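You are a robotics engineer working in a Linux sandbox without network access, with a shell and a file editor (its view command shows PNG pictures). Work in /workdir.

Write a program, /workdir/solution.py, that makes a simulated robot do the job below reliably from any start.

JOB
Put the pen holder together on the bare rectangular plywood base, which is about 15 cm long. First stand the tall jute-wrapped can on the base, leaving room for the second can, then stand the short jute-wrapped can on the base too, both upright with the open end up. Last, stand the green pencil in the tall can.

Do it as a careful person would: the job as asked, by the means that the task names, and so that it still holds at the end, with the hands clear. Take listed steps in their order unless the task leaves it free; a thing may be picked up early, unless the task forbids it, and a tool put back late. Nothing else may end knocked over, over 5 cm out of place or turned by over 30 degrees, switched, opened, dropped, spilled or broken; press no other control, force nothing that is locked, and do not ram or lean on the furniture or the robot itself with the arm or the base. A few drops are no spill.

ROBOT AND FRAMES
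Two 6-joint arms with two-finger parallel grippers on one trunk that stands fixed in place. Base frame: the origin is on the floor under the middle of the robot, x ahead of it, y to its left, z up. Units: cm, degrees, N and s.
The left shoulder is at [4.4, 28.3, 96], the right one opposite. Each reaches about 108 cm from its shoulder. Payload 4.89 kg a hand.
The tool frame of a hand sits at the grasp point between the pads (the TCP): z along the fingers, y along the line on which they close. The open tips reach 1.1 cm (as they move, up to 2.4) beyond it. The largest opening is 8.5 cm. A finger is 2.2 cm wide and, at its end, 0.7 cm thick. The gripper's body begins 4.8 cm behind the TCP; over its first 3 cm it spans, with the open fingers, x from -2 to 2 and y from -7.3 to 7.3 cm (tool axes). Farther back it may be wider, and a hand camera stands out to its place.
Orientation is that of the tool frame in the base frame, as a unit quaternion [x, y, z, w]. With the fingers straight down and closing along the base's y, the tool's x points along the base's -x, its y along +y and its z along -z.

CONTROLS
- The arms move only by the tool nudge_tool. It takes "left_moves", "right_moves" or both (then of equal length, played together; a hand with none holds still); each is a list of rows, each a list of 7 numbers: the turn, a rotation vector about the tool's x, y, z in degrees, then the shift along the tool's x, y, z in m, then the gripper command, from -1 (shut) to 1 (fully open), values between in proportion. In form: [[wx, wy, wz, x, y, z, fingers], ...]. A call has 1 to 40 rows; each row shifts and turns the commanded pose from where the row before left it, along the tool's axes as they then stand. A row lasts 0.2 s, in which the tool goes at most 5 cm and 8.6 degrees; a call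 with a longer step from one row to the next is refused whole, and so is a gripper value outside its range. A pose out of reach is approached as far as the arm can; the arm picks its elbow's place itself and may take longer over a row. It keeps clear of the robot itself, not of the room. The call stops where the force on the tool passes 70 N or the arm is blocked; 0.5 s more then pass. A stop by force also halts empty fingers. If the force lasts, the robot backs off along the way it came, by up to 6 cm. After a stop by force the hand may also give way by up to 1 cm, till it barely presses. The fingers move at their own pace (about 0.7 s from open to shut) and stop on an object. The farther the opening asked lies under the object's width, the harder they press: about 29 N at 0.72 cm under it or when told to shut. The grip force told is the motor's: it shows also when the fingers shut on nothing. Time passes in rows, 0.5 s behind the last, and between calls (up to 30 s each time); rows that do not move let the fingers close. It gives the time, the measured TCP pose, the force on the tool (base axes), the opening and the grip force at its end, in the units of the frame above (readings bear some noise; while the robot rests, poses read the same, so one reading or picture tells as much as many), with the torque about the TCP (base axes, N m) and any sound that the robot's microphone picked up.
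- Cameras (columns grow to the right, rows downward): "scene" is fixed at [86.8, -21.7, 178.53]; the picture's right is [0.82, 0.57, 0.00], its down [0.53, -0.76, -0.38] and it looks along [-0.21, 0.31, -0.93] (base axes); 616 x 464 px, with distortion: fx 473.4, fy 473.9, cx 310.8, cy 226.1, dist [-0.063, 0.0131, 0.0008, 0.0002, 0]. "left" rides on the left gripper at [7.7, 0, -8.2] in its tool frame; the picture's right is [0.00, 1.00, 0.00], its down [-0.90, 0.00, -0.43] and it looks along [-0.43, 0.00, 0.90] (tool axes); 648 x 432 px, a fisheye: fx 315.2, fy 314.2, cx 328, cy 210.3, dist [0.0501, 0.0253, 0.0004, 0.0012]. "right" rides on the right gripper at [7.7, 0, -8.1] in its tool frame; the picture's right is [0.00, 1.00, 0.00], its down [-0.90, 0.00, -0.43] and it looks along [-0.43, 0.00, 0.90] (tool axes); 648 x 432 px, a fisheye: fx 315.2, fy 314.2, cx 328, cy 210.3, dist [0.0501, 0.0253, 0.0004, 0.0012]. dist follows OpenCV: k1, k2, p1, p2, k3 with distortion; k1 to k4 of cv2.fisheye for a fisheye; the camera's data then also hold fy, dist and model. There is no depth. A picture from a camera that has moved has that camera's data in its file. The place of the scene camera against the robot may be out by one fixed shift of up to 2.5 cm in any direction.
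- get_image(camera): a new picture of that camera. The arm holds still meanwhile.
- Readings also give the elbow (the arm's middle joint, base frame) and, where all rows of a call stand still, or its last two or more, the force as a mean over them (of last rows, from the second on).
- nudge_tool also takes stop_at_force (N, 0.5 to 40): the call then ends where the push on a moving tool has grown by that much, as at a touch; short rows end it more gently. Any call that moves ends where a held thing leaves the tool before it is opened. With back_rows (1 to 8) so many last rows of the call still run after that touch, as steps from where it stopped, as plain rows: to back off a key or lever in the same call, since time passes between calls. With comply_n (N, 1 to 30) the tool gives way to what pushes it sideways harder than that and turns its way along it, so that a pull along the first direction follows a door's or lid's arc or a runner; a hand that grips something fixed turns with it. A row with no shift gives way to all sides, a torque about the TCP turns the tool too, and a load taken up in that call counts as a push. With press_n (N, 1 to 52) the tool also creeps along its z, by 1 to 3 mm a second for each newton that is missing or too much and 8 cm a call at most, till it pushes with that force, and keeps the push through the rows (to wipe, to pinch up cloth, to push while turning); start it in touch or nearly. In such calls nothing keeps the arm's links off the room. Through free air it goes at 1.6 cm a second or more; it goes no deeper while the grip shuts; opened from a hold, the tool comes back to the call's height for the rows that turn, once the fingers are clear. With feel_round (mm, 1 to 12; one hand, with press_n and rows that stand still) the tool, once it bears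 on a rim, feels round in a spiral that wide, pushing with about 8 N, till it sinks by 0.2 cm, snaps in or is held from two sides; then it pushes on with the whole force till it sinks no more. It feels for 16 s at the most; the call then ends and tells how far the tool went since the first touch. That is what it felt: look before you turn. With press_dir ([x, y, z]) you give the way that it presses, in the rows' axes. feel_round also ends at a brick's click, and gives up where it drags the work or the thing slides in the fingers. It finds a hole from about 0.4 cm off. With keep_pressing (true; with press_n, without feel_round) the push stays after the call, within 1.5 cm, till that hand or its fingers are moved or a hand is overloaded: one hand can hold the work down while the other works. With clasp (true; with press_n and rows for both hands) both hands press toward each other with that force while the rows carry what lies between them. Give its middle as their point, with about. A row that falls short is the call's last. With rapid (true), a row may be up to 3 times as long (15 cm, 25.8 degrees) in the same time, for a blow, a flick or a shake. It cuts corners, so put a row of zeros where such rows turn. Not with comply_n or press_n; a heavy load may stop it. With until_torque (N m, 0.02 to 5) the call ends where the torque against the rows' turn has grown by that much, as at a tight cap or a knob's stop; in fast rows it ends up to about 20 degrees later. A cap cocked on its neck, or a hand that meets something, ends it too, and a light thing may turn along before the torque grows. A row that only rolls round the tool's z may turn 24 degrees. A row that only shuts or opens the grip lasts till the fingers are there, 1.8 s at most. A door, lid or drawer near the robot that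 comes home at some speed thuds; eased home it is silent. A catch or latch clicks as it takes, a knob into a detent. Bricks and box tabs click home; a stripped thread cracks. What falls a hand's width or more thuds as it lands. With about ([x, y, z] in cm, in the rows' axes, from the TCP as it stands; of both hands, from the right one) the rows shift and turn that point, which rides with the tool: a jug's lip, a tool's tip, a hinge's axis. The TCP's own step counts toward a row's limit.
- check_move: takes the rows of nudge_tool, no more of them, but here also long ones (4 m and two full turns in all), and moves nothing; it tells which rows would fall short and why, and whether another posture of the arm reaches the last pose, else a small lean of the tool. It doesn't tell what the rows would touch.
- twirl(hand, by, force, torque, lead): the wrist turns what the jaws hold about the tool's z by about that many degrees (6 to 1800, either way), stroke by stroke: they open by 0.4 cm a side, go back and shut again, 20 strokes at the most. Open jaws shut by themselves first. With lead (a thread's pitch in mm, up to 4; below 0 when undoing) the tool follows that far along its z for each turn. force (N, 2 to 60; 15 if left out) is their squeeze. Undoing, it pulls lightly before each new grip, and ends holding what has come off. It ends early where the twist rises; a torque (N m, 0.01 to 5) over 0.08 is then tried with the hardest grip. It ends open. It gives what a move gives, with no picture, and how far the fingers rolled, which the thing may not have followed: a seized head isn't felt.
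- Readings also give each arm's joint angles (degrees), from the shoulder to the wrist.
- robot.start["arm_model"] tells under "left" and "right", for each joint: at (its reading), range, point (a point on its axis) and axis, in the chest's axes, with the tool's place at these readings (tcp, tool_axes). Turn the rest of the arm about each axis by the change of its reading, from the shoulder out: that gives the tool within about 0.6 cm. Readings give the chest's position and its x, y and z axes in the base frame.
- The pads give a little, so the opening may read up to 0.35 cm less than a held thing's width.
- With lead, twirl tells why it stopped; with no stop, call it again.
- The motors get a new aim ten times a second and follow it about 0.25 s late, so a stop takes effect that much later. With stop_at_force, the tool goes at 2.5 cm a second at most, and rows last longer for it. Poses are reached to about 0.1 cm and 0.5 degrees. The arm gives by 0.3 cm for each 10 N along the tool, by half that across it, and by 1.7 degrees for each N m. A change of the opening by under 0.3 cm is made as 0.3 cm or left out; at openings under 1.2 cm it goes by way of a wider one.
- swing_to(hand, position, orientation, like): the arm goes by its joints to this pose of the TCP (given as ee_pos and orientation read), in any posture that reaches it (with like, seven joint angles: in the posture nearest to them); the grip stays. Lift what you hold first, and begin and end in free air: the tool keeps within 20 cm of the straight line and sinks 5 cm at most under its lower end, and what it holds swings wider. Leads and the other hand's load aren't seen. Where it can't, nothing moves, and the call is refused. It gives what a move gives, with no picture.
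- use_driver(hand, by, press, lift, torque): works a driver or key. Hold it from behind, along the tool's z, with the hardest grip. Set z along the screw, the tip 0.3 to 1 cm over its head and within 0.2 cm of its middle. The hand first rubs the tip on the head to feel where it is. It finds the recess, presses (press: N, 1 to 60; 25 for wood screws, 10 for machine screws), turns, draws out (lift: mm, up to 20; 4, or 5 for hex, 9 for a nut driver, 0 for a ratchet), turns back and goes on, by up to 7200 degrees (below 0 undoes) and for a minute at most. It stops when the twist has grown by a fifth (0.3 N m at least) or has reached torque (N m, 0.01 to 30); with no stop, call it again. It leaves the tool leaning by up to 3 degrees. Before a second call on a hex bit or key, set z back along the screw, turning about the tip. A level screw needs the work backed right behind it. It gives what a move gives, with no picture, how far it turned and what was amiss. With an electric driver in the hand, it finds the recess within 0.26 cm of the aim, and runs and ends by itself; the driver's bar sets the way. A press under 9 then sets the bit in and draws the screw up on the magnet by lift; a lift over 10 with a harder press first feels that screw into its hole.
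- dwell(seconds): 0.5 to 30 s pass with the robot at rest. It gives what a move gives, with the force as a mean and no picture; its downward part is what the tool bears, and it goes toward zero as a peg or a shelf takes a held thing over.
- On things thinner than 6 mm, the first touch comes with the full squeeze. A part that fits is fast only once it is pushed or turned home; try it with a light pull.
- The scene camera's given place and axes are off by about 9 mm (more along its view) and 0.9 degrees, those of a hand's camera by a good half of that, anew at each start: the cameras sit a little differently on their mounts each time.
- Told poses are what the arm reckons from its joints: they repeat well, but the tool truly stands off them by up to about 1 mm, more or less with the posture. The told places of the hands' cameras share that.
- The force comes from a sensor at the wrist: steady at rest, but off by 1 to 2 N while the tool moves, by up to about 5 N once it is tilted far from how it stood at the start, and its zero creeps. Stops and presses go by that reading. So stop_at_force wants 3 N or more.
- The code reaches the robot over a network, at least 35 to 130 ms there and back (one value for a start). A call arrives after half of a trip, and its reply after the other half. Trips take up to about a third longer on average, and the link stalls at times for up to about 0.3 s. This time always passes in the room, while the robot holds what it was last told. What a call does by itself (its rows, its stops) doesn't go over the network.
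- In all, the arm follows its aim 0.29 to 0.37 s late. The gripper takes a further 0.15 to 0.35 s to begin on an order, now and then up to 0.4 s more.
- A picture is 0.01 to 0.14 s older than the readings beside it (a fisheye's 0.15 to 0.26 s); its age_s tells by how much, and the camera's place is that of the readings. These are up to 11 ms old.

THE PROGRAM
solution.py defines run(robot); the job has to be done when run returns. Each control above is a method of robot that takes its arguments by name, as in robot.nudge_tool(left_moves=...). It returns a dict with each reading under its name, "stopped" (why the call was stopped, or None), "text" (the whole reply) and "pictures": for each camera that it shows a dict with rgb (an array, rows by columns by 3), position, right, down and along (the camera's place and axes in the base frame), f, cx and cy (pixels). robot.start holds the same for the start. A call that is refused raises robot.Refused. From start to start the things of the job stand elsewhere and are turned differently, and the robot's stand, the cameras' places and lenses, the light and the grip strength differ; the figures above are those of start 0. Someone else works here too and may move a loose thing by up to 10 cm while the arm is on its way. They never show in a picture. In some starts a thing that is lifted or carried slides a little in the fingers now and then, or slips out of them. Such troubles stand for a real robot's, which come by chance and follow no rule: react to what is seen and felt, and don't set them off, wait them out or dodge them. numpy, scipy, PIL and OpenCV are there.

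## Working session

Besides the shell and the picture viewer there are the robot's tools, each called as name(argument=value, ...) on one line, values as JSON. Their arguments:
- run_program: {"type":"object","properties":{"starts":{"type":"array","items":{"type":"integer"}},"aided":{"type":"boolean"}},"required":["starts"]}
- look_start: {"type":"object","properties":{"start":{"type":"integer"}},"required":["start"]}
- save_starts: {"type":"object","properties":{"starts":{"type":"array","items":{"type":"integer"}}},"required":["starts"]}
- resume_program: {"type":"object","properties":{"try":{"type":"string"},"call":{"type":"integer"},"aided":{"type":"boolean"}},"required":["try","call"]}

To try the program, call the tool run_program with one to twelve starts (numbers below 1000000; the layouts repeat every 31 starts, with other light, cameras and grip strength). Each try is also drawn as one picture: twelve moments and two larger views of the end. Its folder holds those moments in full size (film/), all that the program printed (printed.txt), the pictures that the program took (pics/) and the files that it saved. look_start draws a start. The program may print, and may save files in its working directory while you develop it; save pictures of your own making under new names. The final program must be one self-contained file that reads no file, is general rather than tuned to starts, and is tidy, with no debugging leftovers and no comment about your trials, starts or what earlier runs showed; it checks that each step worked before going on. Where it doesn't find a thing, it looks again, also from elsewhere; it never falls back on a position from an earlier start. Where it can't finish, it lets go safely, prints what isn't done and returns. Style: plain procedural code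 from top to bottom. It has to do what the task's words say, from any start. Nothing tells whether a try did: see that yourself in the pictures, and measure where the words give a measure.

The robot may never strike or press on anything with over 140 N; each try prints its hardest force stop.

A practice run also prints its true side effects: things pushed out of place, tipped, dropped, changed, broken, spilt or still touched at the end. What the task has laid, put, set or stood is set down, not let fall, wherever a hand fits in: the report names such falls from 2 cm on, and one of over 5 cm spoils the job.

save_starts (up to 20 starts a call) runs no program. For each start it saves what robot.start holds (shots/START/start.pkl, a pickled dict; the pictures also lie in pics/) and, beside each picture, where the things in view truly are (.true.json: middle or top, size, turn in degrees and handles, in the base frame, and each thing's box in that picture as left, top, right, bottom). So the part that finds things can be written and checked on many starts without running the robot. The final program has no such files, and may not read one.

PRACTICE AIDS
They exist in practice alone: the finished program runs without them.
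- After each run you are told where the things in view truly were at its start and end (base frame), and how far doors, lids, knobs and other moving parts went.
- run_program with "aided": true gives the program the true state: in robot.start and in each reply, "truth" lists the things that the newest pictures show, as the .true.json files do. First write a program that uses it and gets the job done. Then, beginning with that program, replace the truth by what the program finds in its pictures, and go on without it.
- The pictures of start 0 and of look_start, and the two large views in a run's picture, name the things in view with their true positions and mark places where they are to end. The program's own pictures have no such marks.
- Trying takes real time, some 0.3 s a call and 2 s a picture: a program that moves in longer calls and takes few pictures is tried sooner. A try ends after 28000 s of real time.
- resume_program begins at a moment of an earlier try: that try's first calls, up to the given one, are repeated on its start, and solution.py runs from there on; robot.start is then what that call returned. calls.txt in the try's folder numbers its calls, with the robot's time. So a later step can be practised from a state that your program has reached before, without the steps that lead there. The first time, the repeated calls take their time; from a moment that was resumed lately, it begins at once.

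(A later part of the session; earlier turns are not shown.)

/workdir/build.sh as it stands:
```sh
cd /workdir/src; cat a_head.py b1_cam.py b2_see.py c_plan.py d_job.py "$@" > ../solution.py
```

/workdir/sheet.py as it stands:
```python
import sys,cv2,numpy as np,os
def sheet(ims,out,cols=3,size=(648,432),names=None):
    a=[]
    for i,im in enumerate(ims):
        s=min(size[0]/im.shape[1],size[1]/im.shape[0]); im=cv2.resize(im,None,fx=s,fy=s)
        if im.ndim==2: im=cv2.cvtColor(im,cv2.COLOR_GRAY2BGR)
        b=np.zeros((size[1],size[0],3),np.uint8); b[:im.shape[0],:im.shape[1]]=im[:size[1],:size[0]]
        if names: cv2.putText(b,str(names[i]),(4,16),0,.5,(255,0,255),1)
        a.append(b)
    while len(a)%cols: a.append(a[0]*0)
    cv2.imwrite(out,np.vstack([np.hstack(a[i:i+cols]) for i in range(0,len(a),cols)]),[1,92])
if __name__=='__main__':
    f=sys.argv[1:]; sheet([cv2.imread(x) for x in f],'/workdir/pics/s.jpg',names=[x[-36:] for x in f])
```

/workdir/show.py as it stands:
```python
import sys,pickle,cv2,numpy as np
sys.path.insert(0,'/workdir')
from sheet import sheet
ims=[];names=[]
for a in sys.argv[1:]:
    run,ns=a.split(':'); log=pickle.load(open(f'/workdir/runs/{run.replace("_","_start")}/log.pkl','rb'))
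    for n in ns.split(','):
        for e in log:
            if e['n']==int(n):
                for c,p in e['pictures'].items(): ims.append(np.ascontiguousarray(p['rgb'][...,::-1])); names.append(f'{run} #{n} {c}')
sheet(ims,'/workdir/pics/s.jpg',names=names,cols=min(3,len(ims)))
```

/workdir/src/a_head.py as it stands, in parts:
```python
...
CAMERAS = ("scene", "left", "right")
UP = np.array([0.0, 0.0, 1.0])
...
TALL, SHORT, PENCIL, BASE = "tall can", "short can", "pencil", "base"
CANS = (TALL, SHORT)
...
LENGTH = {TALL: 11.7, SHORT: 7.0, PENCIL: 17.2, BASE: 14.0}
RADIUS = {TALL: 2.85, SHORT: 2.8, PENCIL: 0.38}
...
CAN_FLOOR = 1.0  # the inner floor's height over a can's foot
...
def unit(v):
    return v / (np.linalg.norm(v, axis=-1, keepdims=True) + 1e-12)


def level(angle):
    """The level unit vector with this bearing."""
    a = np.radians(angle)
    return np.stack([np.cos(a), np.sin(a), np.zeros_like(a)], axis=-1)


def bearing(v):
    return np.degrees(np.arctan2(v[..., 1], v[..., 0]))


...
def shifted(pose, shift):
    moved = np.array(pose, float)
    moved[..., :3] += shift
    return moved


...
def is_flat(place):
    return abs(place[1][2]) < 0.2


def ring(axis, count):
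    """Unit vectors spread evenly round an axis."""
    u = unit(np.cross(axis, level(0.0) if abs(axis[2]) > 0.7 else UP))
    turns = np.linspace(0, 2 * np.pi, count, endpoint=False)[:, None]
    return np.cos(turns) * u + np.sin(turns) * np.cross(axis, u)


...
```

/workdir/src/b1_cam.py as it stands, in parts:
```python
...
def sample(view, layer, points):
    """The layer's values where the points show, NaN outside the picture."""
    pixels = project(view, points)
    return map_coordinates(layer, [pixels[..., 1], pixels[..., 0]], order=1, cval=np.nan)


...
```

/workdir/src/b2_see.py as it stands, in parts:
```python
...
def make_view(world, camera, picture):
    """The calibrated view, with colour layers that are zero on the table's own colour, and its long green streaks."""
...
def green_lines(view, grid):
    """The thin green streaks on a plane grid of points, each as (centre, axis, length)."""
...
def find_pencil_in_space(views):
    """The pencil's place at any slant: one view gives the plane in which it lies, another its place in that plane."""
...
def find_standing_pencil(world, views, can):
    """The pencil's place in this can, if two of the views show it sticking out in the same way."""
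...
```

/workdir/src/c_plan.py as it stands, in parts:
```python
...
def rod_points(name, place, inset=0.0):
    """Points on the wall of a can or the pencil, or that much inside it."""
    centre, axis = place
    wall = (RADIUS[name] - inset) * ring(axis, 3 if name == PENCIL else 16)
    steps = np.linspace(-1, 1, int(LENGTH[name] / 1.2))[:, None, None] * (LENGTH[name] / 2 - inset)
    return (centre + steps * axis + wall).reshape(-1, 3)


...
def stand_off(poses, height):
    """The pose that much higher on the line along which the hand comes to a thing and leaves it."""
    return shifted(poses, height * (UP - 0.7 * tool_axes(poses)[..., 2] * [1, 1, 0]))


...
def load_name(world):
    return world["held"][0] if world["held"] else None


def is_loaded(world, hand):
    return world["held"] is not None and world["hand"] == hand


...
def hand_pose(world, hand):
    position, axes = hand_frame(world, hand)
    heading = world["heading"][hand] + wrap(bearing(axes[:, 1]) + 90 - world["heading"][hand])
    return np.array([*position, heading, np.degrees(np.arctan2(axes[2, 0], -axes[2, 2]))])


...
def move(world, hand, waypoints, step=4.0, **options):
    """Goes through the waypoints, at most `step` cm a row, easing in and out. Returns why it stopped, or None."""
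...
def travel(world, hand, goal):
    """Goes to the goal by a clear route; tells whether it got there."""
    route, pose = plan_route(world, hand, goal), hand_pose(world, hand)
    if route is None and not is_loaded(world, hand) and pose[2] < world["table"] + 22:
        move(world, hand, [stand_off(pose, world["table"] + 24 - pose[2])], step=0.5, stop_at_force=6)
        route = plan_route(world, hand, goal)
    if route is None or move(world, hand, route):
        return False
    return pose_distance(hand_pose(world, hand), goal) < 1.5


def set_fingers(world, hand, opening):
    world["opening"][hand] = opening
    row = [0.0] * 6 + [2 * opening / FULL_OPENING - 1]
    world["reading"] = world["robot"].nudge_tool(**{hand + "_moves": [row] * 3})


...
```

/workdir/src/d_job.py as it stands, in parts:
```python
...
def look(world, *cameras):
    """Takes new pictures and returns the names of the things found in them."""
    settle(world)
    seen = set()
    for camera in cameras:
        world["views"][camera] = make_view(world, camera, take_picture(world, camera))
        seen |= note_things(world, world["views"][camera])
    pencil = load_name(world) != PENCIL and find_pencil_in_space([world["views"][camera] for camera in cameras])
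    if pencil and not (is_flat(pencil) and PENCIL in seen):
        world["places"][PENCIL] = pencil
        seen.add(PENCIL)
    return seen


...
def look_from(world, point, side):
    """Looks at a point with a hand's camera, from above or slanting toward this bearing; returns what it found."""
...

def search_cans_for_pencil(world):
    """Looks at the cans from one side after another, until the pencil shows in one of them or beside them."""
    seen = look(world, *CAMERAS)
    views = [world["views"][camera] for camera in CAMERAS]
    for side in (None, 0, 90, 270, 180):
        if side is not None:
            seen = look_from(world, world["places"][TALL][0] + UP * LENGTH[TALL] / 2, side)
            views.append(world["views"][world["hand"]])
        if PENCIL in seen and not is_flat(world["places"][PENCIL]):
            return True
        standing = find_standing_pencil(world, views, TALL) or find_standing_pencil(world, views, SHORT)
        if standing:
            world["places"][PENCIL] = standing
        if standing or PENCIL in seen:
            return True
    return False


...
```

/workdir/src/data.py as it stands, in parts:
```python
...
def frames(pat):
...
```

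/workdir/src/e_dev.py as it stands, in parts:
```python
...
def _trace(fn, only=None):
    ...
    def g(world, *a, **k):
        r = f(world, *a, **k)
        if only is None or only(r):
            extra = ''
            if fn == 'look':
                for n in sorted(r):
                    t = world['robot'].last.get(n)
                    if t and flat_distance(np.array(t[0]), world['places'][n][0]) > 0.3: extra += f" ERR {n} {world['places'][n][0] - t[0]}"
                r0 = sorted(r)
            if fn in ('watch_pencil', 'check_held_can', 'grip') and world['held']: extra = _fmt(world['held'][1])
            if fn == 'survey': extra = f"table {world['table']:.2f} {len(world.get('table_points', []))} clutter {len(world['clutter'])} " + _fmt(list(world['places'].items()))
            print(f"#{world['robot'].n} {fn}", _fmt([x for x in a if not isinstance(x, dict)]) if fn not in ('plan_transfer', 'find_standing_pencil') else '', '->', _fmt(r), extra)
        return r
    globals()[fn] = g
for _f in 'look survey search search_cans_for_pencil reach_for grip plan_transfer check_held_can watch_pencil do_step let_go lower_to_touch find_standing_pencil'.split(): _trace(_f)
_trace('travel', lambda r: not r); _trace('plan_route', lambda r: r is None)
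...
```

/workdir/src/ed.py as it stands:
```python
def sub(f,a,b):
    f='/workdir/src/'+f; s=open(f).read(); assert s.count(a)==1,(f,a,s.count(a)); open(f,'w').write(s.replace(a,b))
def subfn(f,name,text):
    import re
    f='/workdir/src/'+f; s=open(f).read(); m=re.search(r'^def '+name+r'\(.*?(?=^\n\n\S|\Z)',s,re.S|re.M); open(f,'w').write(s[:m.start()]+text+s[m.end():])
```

View /workdir/pics/s.jpg

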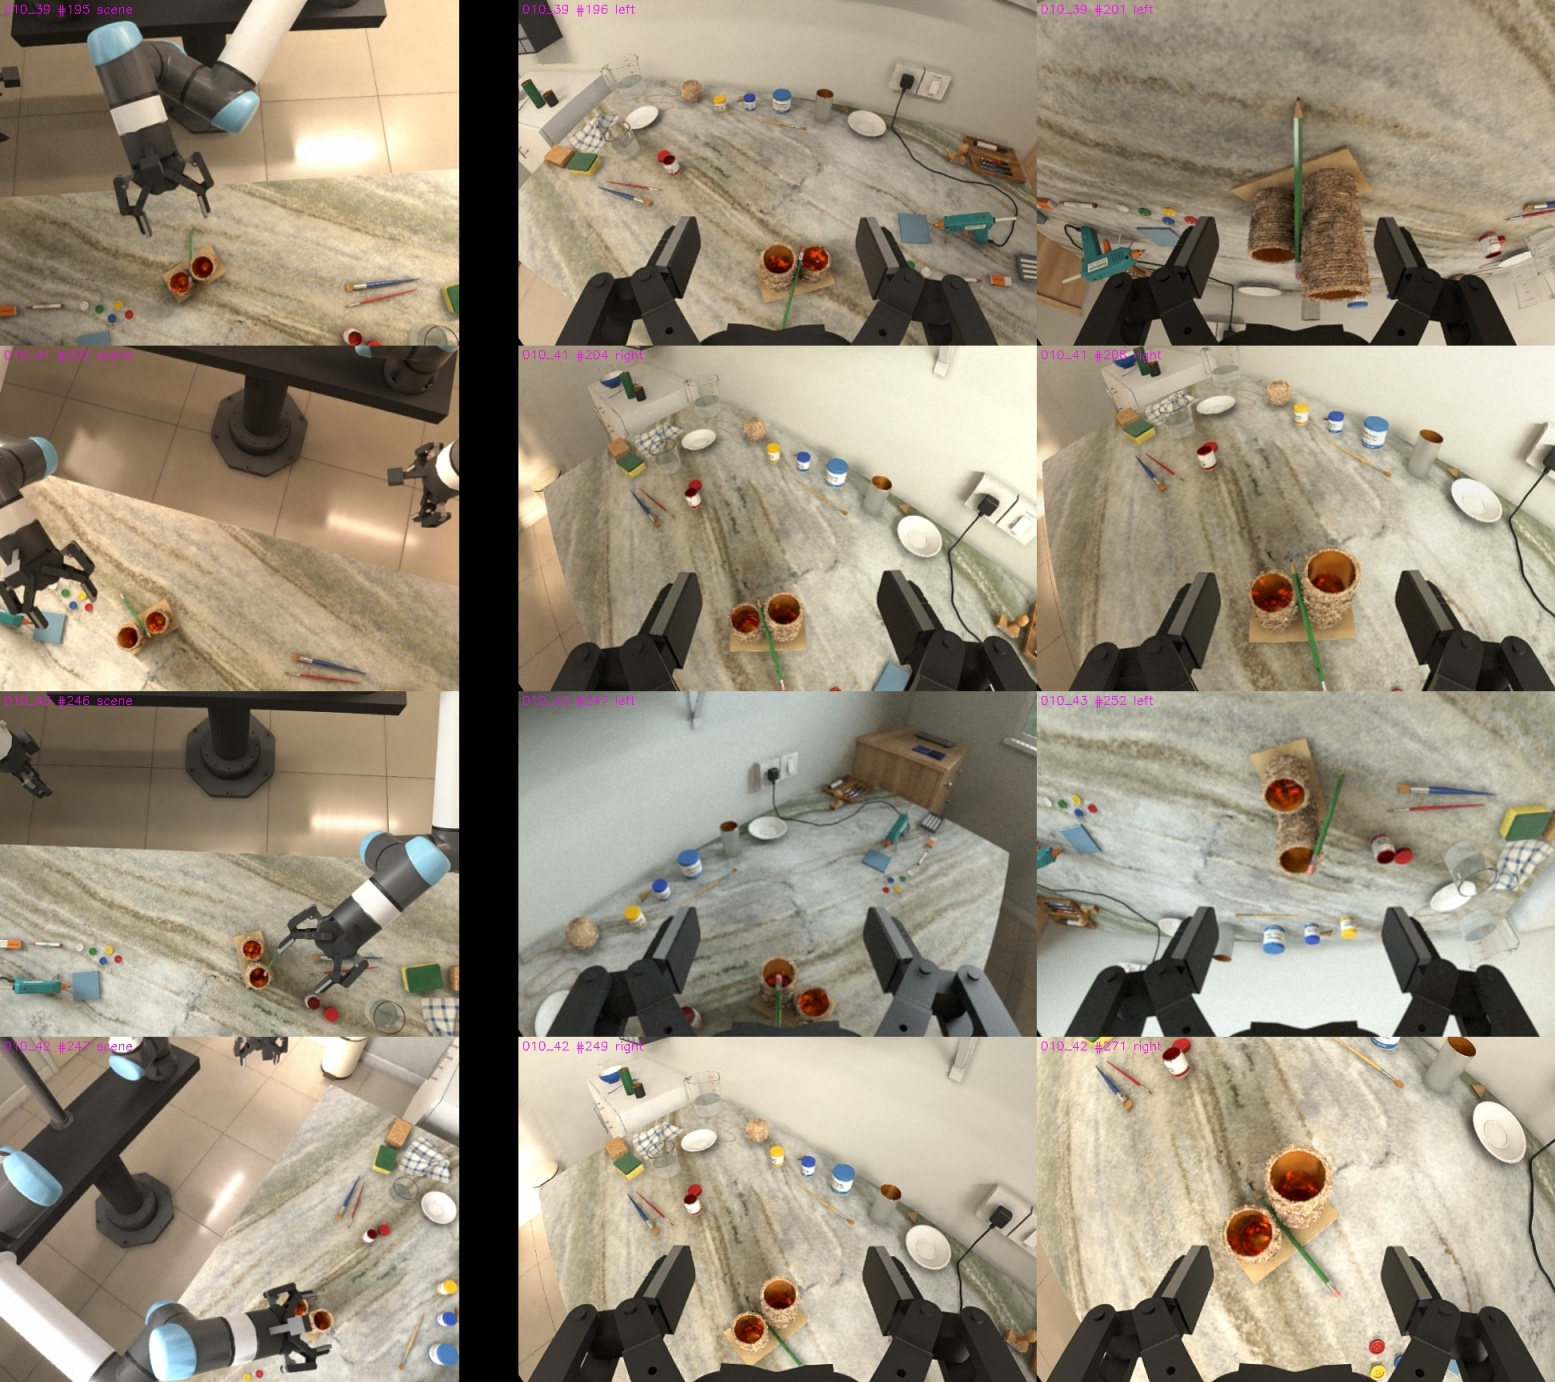

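```bash
cd /workdir/src && cat > /tmp/e2.py <<'EOF'
import sys; sys.path.insert(0,'/workdir/src')
from ed import *
subfn('b2_see.py','find_pencil_in_space','''def find_leaning_pencil(world, views):
    """The pencil's place if it leans on a can: one view gives the plane that it is in, another its line in that plane."""
    cans = cKDTree(np.vstack([rod_points(name, world["places"][name]) for name in CANS]))
    along, up = np.meshgrid(np.arange(-20, 20, 0.15), np.arange(-2, 25, 0.15))
    best_score, best = 4, None
    for first, second in itertools.permutations(views, 2):
        for middle, direction, _ in first["streaks"]:
            normal = unit(np.cross(direction, first["origin"] - middle))
            plane = middle + along[..., None] * direction + up[..., None] * np.cross(normal, direction)
            for centre, axis, length in green_lines(second, plane):
                score, axis = length * abs(normal @ unit(second["origin"] - centre)), axis * np.sign(axis[2])
                to_foot = (centre[2] - world["table"] - RADIUS[PENCIL]) / max(axis[2], 0.01)
                place = (centre + (LENGTH[PENCIL] / 2 - to_foot) * axis, axis)
                fits = not is_flat(place) and to_foot + length / 2 < LENGTH[PENCIL] + 1
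                if score > best_score and fits and cans.query(rod_points(PENCIL, place))[0].min() < 1.2:
                    best_score, best = score, place
    return best
''')
subfn('b2_see.py','find_standing_pencil','''def find_standing_pencil(world, views):
    """The pencil's place in the tall can, if two of the views show it sticking out in the same way."""
    floor = world["places"][TALL][0] + UP * (CAN_FLOOR - LENGTH[TALL] / 2)
    offsets = np.vstack([radius * ring(UP, count) for radius, count in ((0, 1), (0.7, 12), (1.4, 24), (2.1, 36))])
    feet, mouths = floor + offsets[::3, None], floor + UP * (LENGTH[TALL] - CAN_FLOOR) + offsets[None]
    axes = unit(mouths - feet)
    shaft = mouths[..., None, :] + np.linspace(0.3, 3.3, 12)[:, None] * axes[..., None, :]
    shares = [np.mean(sample(view, view["green"], shaft) > 0.06, axis=-1) for view in views]
    second_best = np.sort(shares, axis=0)[-2]
    i, j = np.unravel_index(second_best.argmax(), second_best.shape)
    return (feet[i, 0] + axes[i, j] * LENGTH[PENCIL] / 2, axes[i, j]) if second_best[i, j] > 0.5 else None
''')
sub('d_job.py','''    pencil = load_name(world) != PENCIL and find_pencil_in_space([world["views"][camera] for camera in cameras])
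    if pencil and not (is_flat(pencil) and PENCIL in seen):
        world["places"][PENCIL] = pencil
        seen.add(PENCIL)
''','')
subfn('d_job.py','search_cans_for_pencil','''def search_cans_for_pencil(world):
    """Looks at the cans from one side after another; tells whether the pencil is in, against or near them."""
    seen = look(world, *CAMERAS)
    views = [world["views"][camera] for camera in CAMERAS]
    for side in (None, 0, 90, 270, 180):
        if side is not None:
            seen |= look_from(world, world["places"][TALL][0] + UP * LENGTH[TALL] / 2, side)
            views.append(world["views"][world["hand"]])
        raised = find_standing_pencil(world, views) or find_leaning_pencil(world, views)
        if raised:
            world["places"][PENCIL] = raised
            return True
    return PENCIL in seen
''')
sub('c_plan.py','''    if route is None and not is_loaded(world, hand) and pose[2] < world["table"] + 22:
        move(world, hand, [stand_off(pose, world["table"] + 24 - pose[2])], step=0.5, stop_at_force=6)
''','''    rise = world["table"] + 24 - pose[2]
    if route is None and rise > 2:
        higher = shifted(pose, rise * UP) if is_loaded(world, hand) else stand_off(pose, rise)
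        move(world, hand, [higher], step=0.5, stop_at_force=6)
''')
sub('e_dev.py',"lower_to_touch find_standing_pencil'","lower_to_touch find_standing_pencil find_leaning_pencil'")
sub('e_dev.py',"('plan_transfer', 'find_standing_pencil')","('plan_transfer', 'find_standing_pencil', 'find_leaning_pencil')")
EOF
python /tmp/e2.py && cat > t16.py <<'EOF'
for f in 'a_head b1_cam b2_see c_plan d_job data'.split(): exec(open(f'/workdir/src/{f}.py').read())
views=[]; 
for name,w,e,c,v,T in frames(sys.argv[1]):
    if 'search_cans' not in e['stack']: continue
    first='look_from' not in e['stack']
    if c=='scene':
        if not first: continue
        views=[]
    views.append(make_view(w,c,e['pictures'][c]))
    if len(views)<3: continue
    W=dict(w,places=e['places']); t1=time.time(); r=find_leaning_pencil(W,views); t=T[PENCIL]; s=find_standing_pencil(W,views)
    print(name,e['n'],len(views),t['centre'],t.get('yaw'),'stand',s is not None,r and f"err {r[0]-t['centre']} bearing {bearing(r[1]):.0f} z {r[1][2]:.2f}",f'{time.time()-t1:.1f}s')
EOF
(python t16.py '010_*' > /tmp/o1 &  python t16.py '011_*' > /tmp/o2 & wait); head -n 45 /tmp/o1; head -n 14 /tmp/o2
```

```text
010_start39 197 3 [81.1, -5.2, 82.9] -180.0 stand False None 0.0s
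010_start41 204 3 [92.4, -13.0, 83.1] 61.0 stand False None 0.0s
010_start42 249 3 [101.7, -14.1, 79.0] 84.0 stand False None 0.0s
010_start42 253 4 [101.7, -14.1, 79.0] 84.0 stand False None 0.0s
010_start42 257 5 [101.7, -14.1, 79.0] 84.0 stand False None 0.1s
010_start42 262 6 [101.7, -14.1, 79.0] 84.0 stand False None 0.1s
010_start42 267 7 [101.7, -14.1, 79.0] 84.0 stand False None 0.1s
010_start43 248 3 [92.1, 15.9, 85.8] 134.0 stand False None 0.0s
010_start43 252 4 [92.1, 15.9, 85.8] 134.0 stand False err [ 0.18 -0.07  0.35] bearing -46 z 0.89 0.0s
010_start43 258 5 [92.1, 15.9, 85.8] 134.0 stand False err [ 0.17 -0.06  0.34] bearing -46 z 0.89 0.1s
010_start43 263 6 [92.1, 15.9, 85.8] 134.0 stand False err [ 0.24 -0.08  0.36] bearing -47 z 0.90 0.1s
010_start43 267 7 [92.1, 15.9, 85.8] 134.0 stand False err [ 0.24 -0.08  0.36] bearing -47 z 0.90 0.1s
011_start40 186 3 [107.9, 13.2, 88.1] 71.0 stand True None 0.0s
011_start44 163 3 [87.8, -3.7, 88.1] 137.0 stand False None 0.0s
011_start44 168 4 [87.8, -3.7, 88.1] 137.0 stand True None 0.0s
011_start45 234 3 [102.8, 11.8, 88.1] -11.0 stand True None 0.0s
011_start46 161 3 [98.6, 5.9, 88.1] 42.0 stand True None 0.0s
011_start48 155 3 [97.3, -7.2, 88.1] -107.0 stand True err [-0.06  0.28 -1.13] bearing -106 z 0.99 0.0s
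011_start49 160 3 [95.2, 19.0, 88.1] -48.0 stand False None 0.0s
011_start49 165 4 [95.2, 19.0, 88.1] -48.0 stand True None 0.0s
011_start50 145 3 [90.9, 0.4, 88.1] -157.0 stand True None 0.0s
011_start62 145 3 [94.5, 2.4, 88.1] -150.0 stand True None 0.0s
011_start63 238 3 [84.7, -0.8, 88.1] -17.0 stand True err [-0.36 -0.01 -1.2 ] bearing -15 z 0.98 0.0s
011_start64 170 3 [96.6, -11.7, 88.1] -67.0 stand True err [-0.32  0.03 -1.41] bearing -59 z 0.99 0.0s
011_start67 188 3 [96.3, -5.0, 88.1] -7.0 stand True err [-0.15 -0.07 -1.22] bearing -3 z 0.99 0.0s
```

```bash
cd /workdir/src && cat > h3.py <<'EOF'

# drops the pencil near the cans in various ways
_done = {}
_wp = watch_pencil
def watch_pencil(world):
    if PENCIL not in _done:
        _done[PENCIL] = 1; h = world['hand']
        rg = np.random.default_rng(int(abs(world['robot'].start['left_ee_pos'][0]) * 100)); mode = rg.integers(4)
        print('The hook drops the pencil', mode); pose = hand_pose(world, h)
        if mode == 0:
            move(world, h, [shifted(pose, -9 * level(pose[3]) - 9 * UP) + [0, 0, 0, 0, -25]])
        elif mode == 1:
            move(world, h, [shifted(pose, (world['places'][SHORT][0] - world['places'][TALL][0]) * [1, 1, 0])])
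            move(world, h, [shifted(hand_pose(world, h), -7 * UP)])
        else:
            move(world, h, [shifted(pose, -rg.uniform(5, 10) * level(pose[3] + rg.uniform(-25, 25))) + [0, 0, 0, 0, -rg.uniform(5, 20)]])
            move(world, h, [shifted(hand_pose(world, h), -6 * UP)])
        set_fingers(world, h, 3.0); set_fingers(world, h, 0.0)
        return False
    return _wp(world)
EOF
sh ../build.sh e_dev.py h3.py
```

```text
(no output)
```

resume_program(try="011_start47", call=352, aided=true)

```text
start 47: the program crashed; ended at 430 s after 0 calls; force stops 1, the hardest at 70 N; side effects: none; picture: runs/012_start47/film.png
truly, at the start (base frame, cm): tall jute-wrapped can middle [80.3, 18.4, 83.8], turned 72.0 degrees; plywood base middle [97.5, 12.7, 78.3], turned 120.0 degrees; short jute-wrapped can middle [76.5, -35.0, 81.5], turned -20.0 degrees; pencil middle [84.6, -21.6, 78.4], turned 41.0 degrees
truly, at the end (base frame, cm): tall jute-wrapped can middle [100.8, 8.1, 84.4], turned 72.0 degrees; plywood base middle [100.0, 8.6, 78.3], turned 119.0 degrees; short jute-wrapped can middle [95.3, 16.3, 81.9], turned -21.0 degrees; pencil middle [84.6, -21.6, 78.4], turned 41.0 degrees
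truly, parts that move: glue gun trigger turns from 0 (shut) to 24 (open) degrees: -0 at the start, -0 to -0 on the way, -0 at the end; loaded hot glue stick slides from 0 (shut) to 46 (open) mm: 0 at the start, 0 to 0 on the way, 0 at the end
cpu 0.6
Traceback (most recent call last):
  File "solution.py", line 1420, in run
    with open('trace.txt', 'w') as f, contextlib.redirect_stdout(f): _run(spy)
                                                                     ~~~~^^^^^
  File "solution.py", line 1343, in run
    "arm": {hand: arm_dimensions(robot.start, hand) for hand in HANDS}, "clutter": np.zeros((0, 3)),
                  ~~~~~~~~~~~~~~^^^^^^^^^^^^^^^^^^^
  File "solution.py", line 532, in arm_dimensions
    picture, axes = start["pictures"][hand], Rotation.from_quat(start[hand + "_orientation"]).as_matrix()
                    ~~~~~~~~~~~~~~~~~^^^^^^
KeyError: 'left'
```

run_program(starts=[39,41,42,43,68,69,70,71], aided=true)

```text
start 39: the program ran to its end; ended at 324 s after 227 calls; force stops 0; side effects: none; picture: runs/013_start39/film.png
truly, at the start (base frame, cm): tall jute-wrapped can middle [71.7, 26.9, 83.8], turned -173.0 degrees; plywood base middle [85.8, -4.9, 78.3], turned -60.0 degrees; short jute-wrapped can middle [74.3, -20.7, 81.5], turned 47.0 degrees; pencil middle [89.5, 14.4, 78.4], turned -90.0 degrees
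truly, at the end (base frame, cm): tall jute-wrapped can middle [84.2, -2.0, 84.4], turned -174.0 degrees; plywood base middle [85.8, -4.9, 78.3], turned -60.0 degrees; short jute-wrapped can middle [87.5, -7.7, 82.1], turned 47.0 degrees; pencil middle [85.9, -2.1, 88.1], turned 176.0 degrees
truly, parts that move: loaded hot glue stick slides from 0 (shut) to 46 (open) mm: 0 at the start, 0 to 0 on the way, 0 at the end; glue gun trigger turns from 0 (shut) to 24 (open) degrees: -0 at the start, -0 to -0 on the way, -0 at the end
cpu 20.8

start 41: the program ran to its end; ended at 367 s after 236 calls; force stops 0; side effects: none; picture: runs/013_start41/film.png
truly, at the start (base frame, cm): tall jute-wrapped can middle [88.1, 6.6, 83.8], turned -35.0 degrees; plywood base middle [94.8, -9.4, 78.3], turned 136.0 degrees; short jute-wrapped can middle [68.6, -15.0, 81.5], turned 2.0 degrees; pencil middle [71.7, 7.5, 78.4], turned 175.0 degrees
truly, at the end (base frame, cm): tall jute-wrapped can middle [97.1, -11.8, 84.4], turned -35.0 degrees; plywood base middle [94.8, -9.4, 78.3], turned 136.0 degrees; short jute-wrapped can middle [92.5, -7.1, 82.1], turned 8.0 degrees; pencil middle [95.9, -10.5, 88.1], turned -43.0 degrees
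truly, parts that move: glue gun trigger turns from 0 (shut) to 24 (open) degrees: -0 at the start, -0 to -0 on the way, -0 at the end; loaded hot glue stick slides from 0 (shut) to 46 (open) mm: 0 at the start, 0 to 0 on the way, 0 at the end
cpu 21.2

start 42: the program ran to its end; ended at 344 s after 220 calls; force stops 0; side effects: none; picture: runs/013_start42/film.png
truly, at the start (base frame, cm): tall jute-wrapped can middle [96.1, 13.3, 83.8], turned 95.0 degrees; plywood base middle [101.8, -11.0, 78.3], turned -6.0 degrees; short jute-wrapped can middle [83.1, -13.5, 81.5], turned -31.0 degrees; pencil middle [72.6, -2.7, 78.4], turned 83.0 degrees
truly, at the end (base frame, cm): tall jute-wrapped can middle [105.3, -11.3, 84.4], turned 87.0 degrees; plywood base middle [101.8, -11.0, 78.3], turned -6.0 degrees; short jute-wrapped can middle [98.6, -10.6, 82.1], turned -31.0 degrees; pencil middle [104.5, -12.9, 88.1], turned -126.0 degrees
truly, parts that move: glue gun trigger turns from 0 (shut) to 24 (open) degrees: -0 at the start, -0 to -0 on the way, -0 at the end; loaded hot glue stick slides from 0 (shut) to 46 (open) mm: 0 at the start, 0 to 0 on the way, 0 at the end
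cpu 20.3

start 43: the program ran to its end; ended at 358 s after 251 calls; force stops 0; side effects: none; picture: runs/013_start43/film.png
truly, at the start (base frame, cm): tall jute-wrapped can middle [71.5, 32.9, 83.8], turned -79.0 degrees; plywood base middle [92.7, 11.1, 78.3], turned -163.0 degrees; short jute-wrapped can middle [81.9, -27.4, 81.5], turned -24.0 degrees; pencil middle [74.4, 17.3, 78.4], turned 83.0 degrees
truly, at the end (base frame, cm): tall jute-wrapped can middle [95.8, 11.9, 84.4], turned -78.0 degrees; plywood base middle [92.7, 11.1, 78.3], turned -163.0 degrees; short jute-wrapped can middle [89.6, 10.3, 82.1], turned 6.0 degrees; pencil middle [92.1, 12.9, 78.9], turned 108.0 degrees
truly, parts that move: glue gun trigger turns from 0 (shut) to 24 (open) degrees: -0 at the start, -0 to -0 on the way, -0 at the end; loaded hot glue stick slides from 0 (shut) to 46 (open) mm: 0 at the start, 0 to 0 on the way, 0 at the end
cpu 24.7

start 68: the program ran to its end; ended at 199 s after 151 calls; force stops 0; side effects: none; picture: runs/013_start68/film.png
truly, at the start (base frame, cm): tall jute-wrapped can middle [67.1, 20.7, 83.8], turned -169.0 degrees; plywood base middle [84.8, -1.8, 78.3], turned 128.0 degrees; short jute-wrapped can middle [91.1, -16.9, 81.5], turned 113.0 degrees; pencil middle [76.0, -16.1, 78.4], turned 174.0 degrees
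truly, at the end (base frame, cm): tall jute-wrapped can middle [82.7, 1.0, 84.4], turned -169.0 degrees; plywood base middle [84.8, -1.8, 78.3], turned 128.0 degrees; short jute-wrapped can middle [86.6, -4.4, 82.1], turned 120.0 degrees; pencil middle [80.7, -3.0, 86.3], turned 63.0 degrees
truly, parts that move: glue gun trigger turns from 0 (shut) to 24 (open) degrees: -0 at the start, -0 to -0 on the way, -0 at the end
cpu 15.0

start 69: the program ran to its end; ended at 482 s after 341 calls; force stops 0; side effects: none; picture: runs/013_start69/film.png
truly, at the start (base frame, cm): tall jute-wrapped can middle [73.5, 29.6, 83.8], turned -3.0 degrees; plywood base middle [89.3, -7.8, 78.3], turned -146.0 degrees; short jute-wrapped can middle [90.3, -24.3, 81.5], turned 40.0 degrees; pencil middle [74.9, 16.6, 78.4], turned 132.0 degrees
truly, at the end (base frame, cm): tall jute-wrapped can middle [92.2, -6.0, 84.4], turned -4.0 degrees; plywood base middle [89.3, -7.8, 78.3], turned -146.0 degrees; short jute-wrapped can middle [86.6, -9.5, 82.1], turned 41.0 degrees; pencil middle [90.4, -6.5, 88.1], turned -163.0 degrees
truly, parts that move: glue gun trigger turns from 0 (shut) to 24 (open) degrees: -0 at the start, -0 to -0 on the way, -0 at the end; loaded hot glue stick slides from 0 (shut) to 46 (open) mm: 0 at the start, 0 to 0 on the way, 0 at the end
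cpu 30.8

start 70: the program ran to its end; ended at 300 s after 202 calls; force stops 0; side effects: none; picture: runs/013_start70/film.png
truly, at the start (base frame, cm): tall jute-wrapped can middle [71.7, 26.9, 83.8], turned -173.0 degrees; plywood base middle [85.8, -4.9, 78.3], turned -60.0 degrees; short jute-wrapped can middle [74.3, -20.7, 81.5], turned 47.0 degrees; pencil middle [89.5, 14.4, 78.4], turned -90.0 degrees
truly, at the end (base frame, cm): tall jute-wrapped can middle [84.1, -1.8, 84.4], turned -174.0 degrees; plywood base middle [85.8, -4.9, 78.3], turned -60.0 degrees; short jute-wrapped can middle [87.3, -7.6, 82.1], turned 47.0 degrees; pencil middle [82.7, -2.8, 88.1], turned -149.0 degrees
truly, parts that move: loaded hot glue stick slides from 0 (shut) to 46 (open) mm: 0 at the start, 0 to 0 on the way, 0 at the end; glue gun trigger turns from 0 (shut) to 24 (open) degrees: -0 at the start, -0 to -0 on the way, -0 at the end
cpu 18.6

start 71: the program ran to its end; ended at 334 s after 214 calls; force stops 0; side effects: none; picture: runs/013_start71/film.png
truly, at the start (base frame, cm): tall jute-wrapped can middle [71.9, 34.8, 83.8], turned -11.0 degrees; plywood base middle [105.5, 12.9, 78.3], turned 37.0 degrees; short jute-wrapped can middle [88.4, -18.9, 81.5], turned -74.0 degrees; pencil middle [73.6, 4.8, 78.4], turned 119.0 degrees
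truly, at the end (base frame, cm): tall jute-wrapped can middle [108.3, 15.0, 84.4], turned -11.0 degrees; plywood base middle [105.5, 12.9, 78.3], turned 37.0 degrees; short jute-wrapped can middle [102.9, 11.1, 82.1], turned -51.0 degrees; pencil middle [107.1, 13.8, 88.1], turned -139.0 degrees
truly, parts that move: glue gun trigger turns from 0 (shut) to 24 (open) degrees: -0 at the start, -0 to -0 on the way, -0 at the end; loaded hot glue stick slides from 0 (shut) to 46 (open) mm: 0 at the start, 0 to 0 on the way, 0 at the end
cpu 20.5
```

```bash
cd /workdir && for s in 39 41 42 70 71; do grep -A6 'hook drops' runs/013_start$s/trace.txt | grep -E 'hook|set_fingers' | cut -c1-170; done; for s in 43 68 69; do echo == $s; grep -A300 'hook drops the pencil' runs/013_start$s/trace.txt | grep -vE 'find_.*None| look ' | sed 's/<[a-z_<]*//' | head -42 | cut -c1-190; done
```

```text
The hook drops the pencil 0
  #177 t=241.3 set_fingers<watch_pencil<bring_pencil_over<carry_pencil<do_step<g<do_job: TRUE pencil ([78.9, -3.3, 85.8], -160.0, 69) [77.8, 93.8] in left [-3.33 -0.39 13
The hook drops the pencil 3
  #165 t=224.9 set_fingers<watch_pencil<bring_pencil_over<carry_pencil<do_step<g<do_job: TRUE pencil ([94.3, -10.2, 78.9], 53.0, 111) [78.4, 79.4] in right [-13.55  -1.44
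The hook drops the pencil 2
  #162 t=228.9 set_fingers<watch_pencil<bring_pencil_over<carry_pencil<do_step<g<do_job: TRUE short can ([98.6, -10.6, 82.1], -31.0, 0) [78.6, 85.6] in right [-13.35   1.
  #162 t=228.9 set_fingers<watch_pencil<bring_pencil_over<carry_pencil<do_step<g<do_job: TRUE pencil ([96.1, -4.9, 78.4], 176.0, 180) [78.0, 78.8] in right [-18.61  -3.4 
The hook drops the pencil 2
  #143 t=194.8 set_fingers<watch_pencil<bring_pencil_over<carry_pencil<do_step<g<do_job: TRUE pencil ([78.4, -6.7, 78.4], 130.0, 123) [77.8, 79.1] in left [-17.55   4.98 
  #144 t=196.7 set_fingers<watch_pencil<bring_pencil_over<carry_pencil<do_step<g<do_job: TRUE pencil ([78.4, -6.7, 78.4], 130.0, 126) [77.8, 78.9] in left [-17.55   4.98 
The hook drops the pencil 2
  #150 t=203.1 set_fingers<watch_pencil<bring_pencil_over<carry_pencil<do_step<g<do_job: TRUE pencil ([111.1, 19.1, 78.8], 162.0, 55) [77.8, 79.8] in left [-12.3   -3.95 
== 43
The hook drops the pencil 0
  #178 t=236.1 move: TRUE pencil ([87.9, 19.8, 92.9], 131.0, 65) [84.9, 100.8] in left [-3.07 -0.08  4.17] open 0.69
  #179 t=237.9 set_fingers: TRUE pencil ([92.1, 12.9, 78.9], 108.0, 51) [78.4, 79.5] in left [-5.97  1.91 19.95] open 3.0
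#184 let_go (pencil) -> None 
#207 search_cans_for_pencil () -> False 
#250 search (pencil) -> False 
The pencil cannot be found.
#250 do_step (pencil 0) -> False 
Not in place: pencil
== 68
The hook drops the pencil 2
  #139 t=180.2 move: TRUE pencil ([79.2, -5.8, 101.7], 54.0, 75) [93.3, 110.1] in right [-3.98  0.02  4.47] open 0.76
  #140 t=181.7 move: TRUE pencil ([79.2, -5.8, 95.7], 54.0, 75) [87.3, 104.1] in right [-4.02  0.01  4.44] open 0.76
  #141 heard: thud
  #141 t=183.4 set_fingers: TRUE pencil ([80.7, -3.0, 86.3], 63.0, 72) [78.0, 94.6] in right [-9.22 -0.51 12.87] open 3.04
#146 let_go (pencil) -> None 
#150 find_standing_pencil  -> ([81.7  -0.24 87.88] [-0.03 -0.27  0.96]) 
#150 search_cans_for_pencil () -> True 
#150 do_step (pencil 0) -> True 
Done: both cans stand on the base and the pencil stands in the tall can.
== 69
The hook drops the pencil 3
  #151 t=182.2 move: TRUE pencil ([88.4, -0.4, 102.1], 127.0, 78) [93.6, 110.6] in left [-3.05  0.01  4.16] open 0.69
  #152 t=183.7 move: TRUE pencil ([88.5, -0.4, 96.1], 127.0, 78) [87.6, 104.6] in left [-3.1   0.01  4.2 ] open 0.69
  #153 heard: thud
  #153 t=185.4 set_fingers: TRUE pencil ([96.2, -3.1, 78.8], 156.0, 56) [77.8, 79.8] in left [-12.81  -4.43  20.07] open 2.99
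#158 let_go (pencil) -> None 
#180 search_cans_for_pencil () -> True 
#180 plan_transfer  -> (27.47 [ 88.55   0.33  80.57 155.73 -45.     1.    43.    17.54] [91.58 -8.14 96.12 75.   45.    1.   43.    9.12] None) 
#193 reach_for (pencil [ 88.55   0.33  80.57 155.73 -45.  ]) -> True 
#194 lower_to_touch (right [ 88.55   0.33  80.57 155.73 -45.  ] 0.80) -> True 
  #197 t=254.8 move: TRUE pencil ([96.0, -3.1, 80.0], 155.0, 58) [77.9, 82.0] in right [-4.19 -0.06  7.7 ] open 0.76
#197 grip (pencil [ 88.55   0.33  80.57 155.73 -45.  ]) -> True ([-4.26  0.    7.22] [ 0.71  0.   -0.71])
  #198 STOP move stopped in row 5 (right hand): the held thing left the tool; the commanded pose is now the measured one
  #198 t=256.5 move: TRUE pencil ([95.4, -2.8, 78.8], 155.0, 57) [77.8, 79.9] in right [ 5.77  0.   16.86] open 0.0
#198 travel (right [ 91.6   -8.03 110.02  75.    44.88]) -> False 
#201 let_go (pencil) -> None 
#204 plan_transfer  -> (24.64 [ 87.86   0.59  80.57 155.54 -45.     1.    43.    14.72] [91.58 -8.14 96.12 75.   45.    1.   43.    9.12] None) 
#216 reach_for (pencil [ 87.86   0.59  80.57 155.54 -45.  ]) -> True 
#217 lower_to_touch (right [ 87.86   0.59  80.57 155.54 -45.  ] 0.80) -> True 
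  #219 t=282.7 set_fingers: TRUE pencil ([95.4, -2.8, 78.8], 156.0, 56) [77.8, 79.9] in right [-4.85  0.09  7.17] open 0.76
  #220 t=284.2 move: TRUE pencil ([95.2, -2.9, 79.7], 155.0, 59) [77.8, 81.5] in right [-3.97 -0.08  7.89] open 0.76
#220 grip (pencil [ 87.86   0.59  80.57 155.54 -45.  ]) -> True ([-4.31  0.    7.21] [ 0.71 -0.   -0.7 ])
  #221 STOP move stopped in row 14 (right hand): the held thing left the tool; the commanded pose is now the measured one
  #221 heard: thud
  #221 t=287.9 move: TRUE pencil ([70.2, -4.4, 78.4], 132.0, 63) [77.8, 78.9] in right [ 6.48 -3.2  25.89] open 0.0
#221 travel (right [ 91.6   -8.04 110.04  75.    45.21]) -> False 
  #222 t=289.8 set_fingers: TRUE pencil ([70.1, -4.4, 78.3], 132.0, 51) [77.8, 78.9] in right [ 6.52 -3.32 25.98] open 2.39
#224 let_go (pencil) -> None 
#245 search_cans_for_pencil () -> True 
#245 plan_transfer  -> (4.56 [ 73.15  -7.7   80.73 312.23 -25.     1.    26.     0.88] [ 89.87  -5.42  93.22 345.    65.     1.    26.     3.55] None) 
#258 reach_for (pencil [ 73.15  -7.7   80.73 312.23 -25.  ]) -> True 
#259 lower_to_touch (right [ 73.15  -7.7   80.73 312.23 -25.  ] 0.80) -> True 
  #261 t=341.0 set_fingers: TRUE pencil ([70.2, -4.4, 78.4], 133.0, 51) [77.8, 78.9] in right [-3.11  0.    4.03] open 0.76
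  #262 t=342.5 move: TRUE pencil ([70.2, -4.4, 80.3], 133.0, 51) [79.7, 80.9] in right [-3.09  0.    4.14] open 0.76
#262 grip (pencil [ 73.15  -7.7   80.73 312.23 -25.  ]) -> True ([-4.05  0.    4.49] [ 0.9   0.   -0.43])
  #263 STOP move stopped in row 13 (right hand): the held thing left the tool; the commanded pose is now the measured one
  #263 t=345.7 move: TRUE pencil ([88.1, -4.4, 78.9], 111.0, 69) [78.4, 79.5] in right [-17.92  -1.73  16.29] open 0.0
#263 travel (right [ 89.89  -5.42 107.48 345.    64.76]) -> False 
#266 let_go (pencil) -> None 
#287 search_cans_for_pencil () -> False 
#309 search (pencil) -> True 
#309 plan_transfer  -> (5.43 [ 86.28   0.41  80.73 111.42 -25.     0.    26.     0.88] [89.9  -6.68 93.22 15.   65.    0.   26.    3.4 ] None) 
```

```bash
cd /workdir && grep -A300 'hook drops the pencil' runs/013_start43/trace.txt | grep ' look ' | cut -c1-30 | tr '\n' ' '; python - <<'EOF'
import re,os
t=open('/workdir/runs/013_start43/trace.txt').read().split('hook drops')[1]
n=re.findall(r'#(\d+) look ',t)
os.system(f"python show.py 013_43:{int(n[1])-1},{','.join(n[1:9])}")
import cv2;i=cv2.imread('pics/s.jpg');cv2.imwrite('pics/s.jpg',cv2.resize(i,None,fx=.8,fy=.8,interpolation=cv2.INTER_AREA))
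EOF
```

```text
#188 look (scene left right) - #192 look (scene left) -> {'ba #198 look (scene right) -> {'b #203 look (scene left) -> {'ba #207 look (scene left) -> {'ba #211 look (scene left) -> {'ba #215 look (scene left) -> {'ba #220 look (scene right) -> {'b #224 look (scene right) -> {'b #229 look (scene left) -> {'ba #233 look (scene left) -> {'sh #237 look (scene left) -> {'ba #241 look (scene left) -> {'ba #246 look (scene right) -> {'b #250 look (scene right) -> {'b 
```

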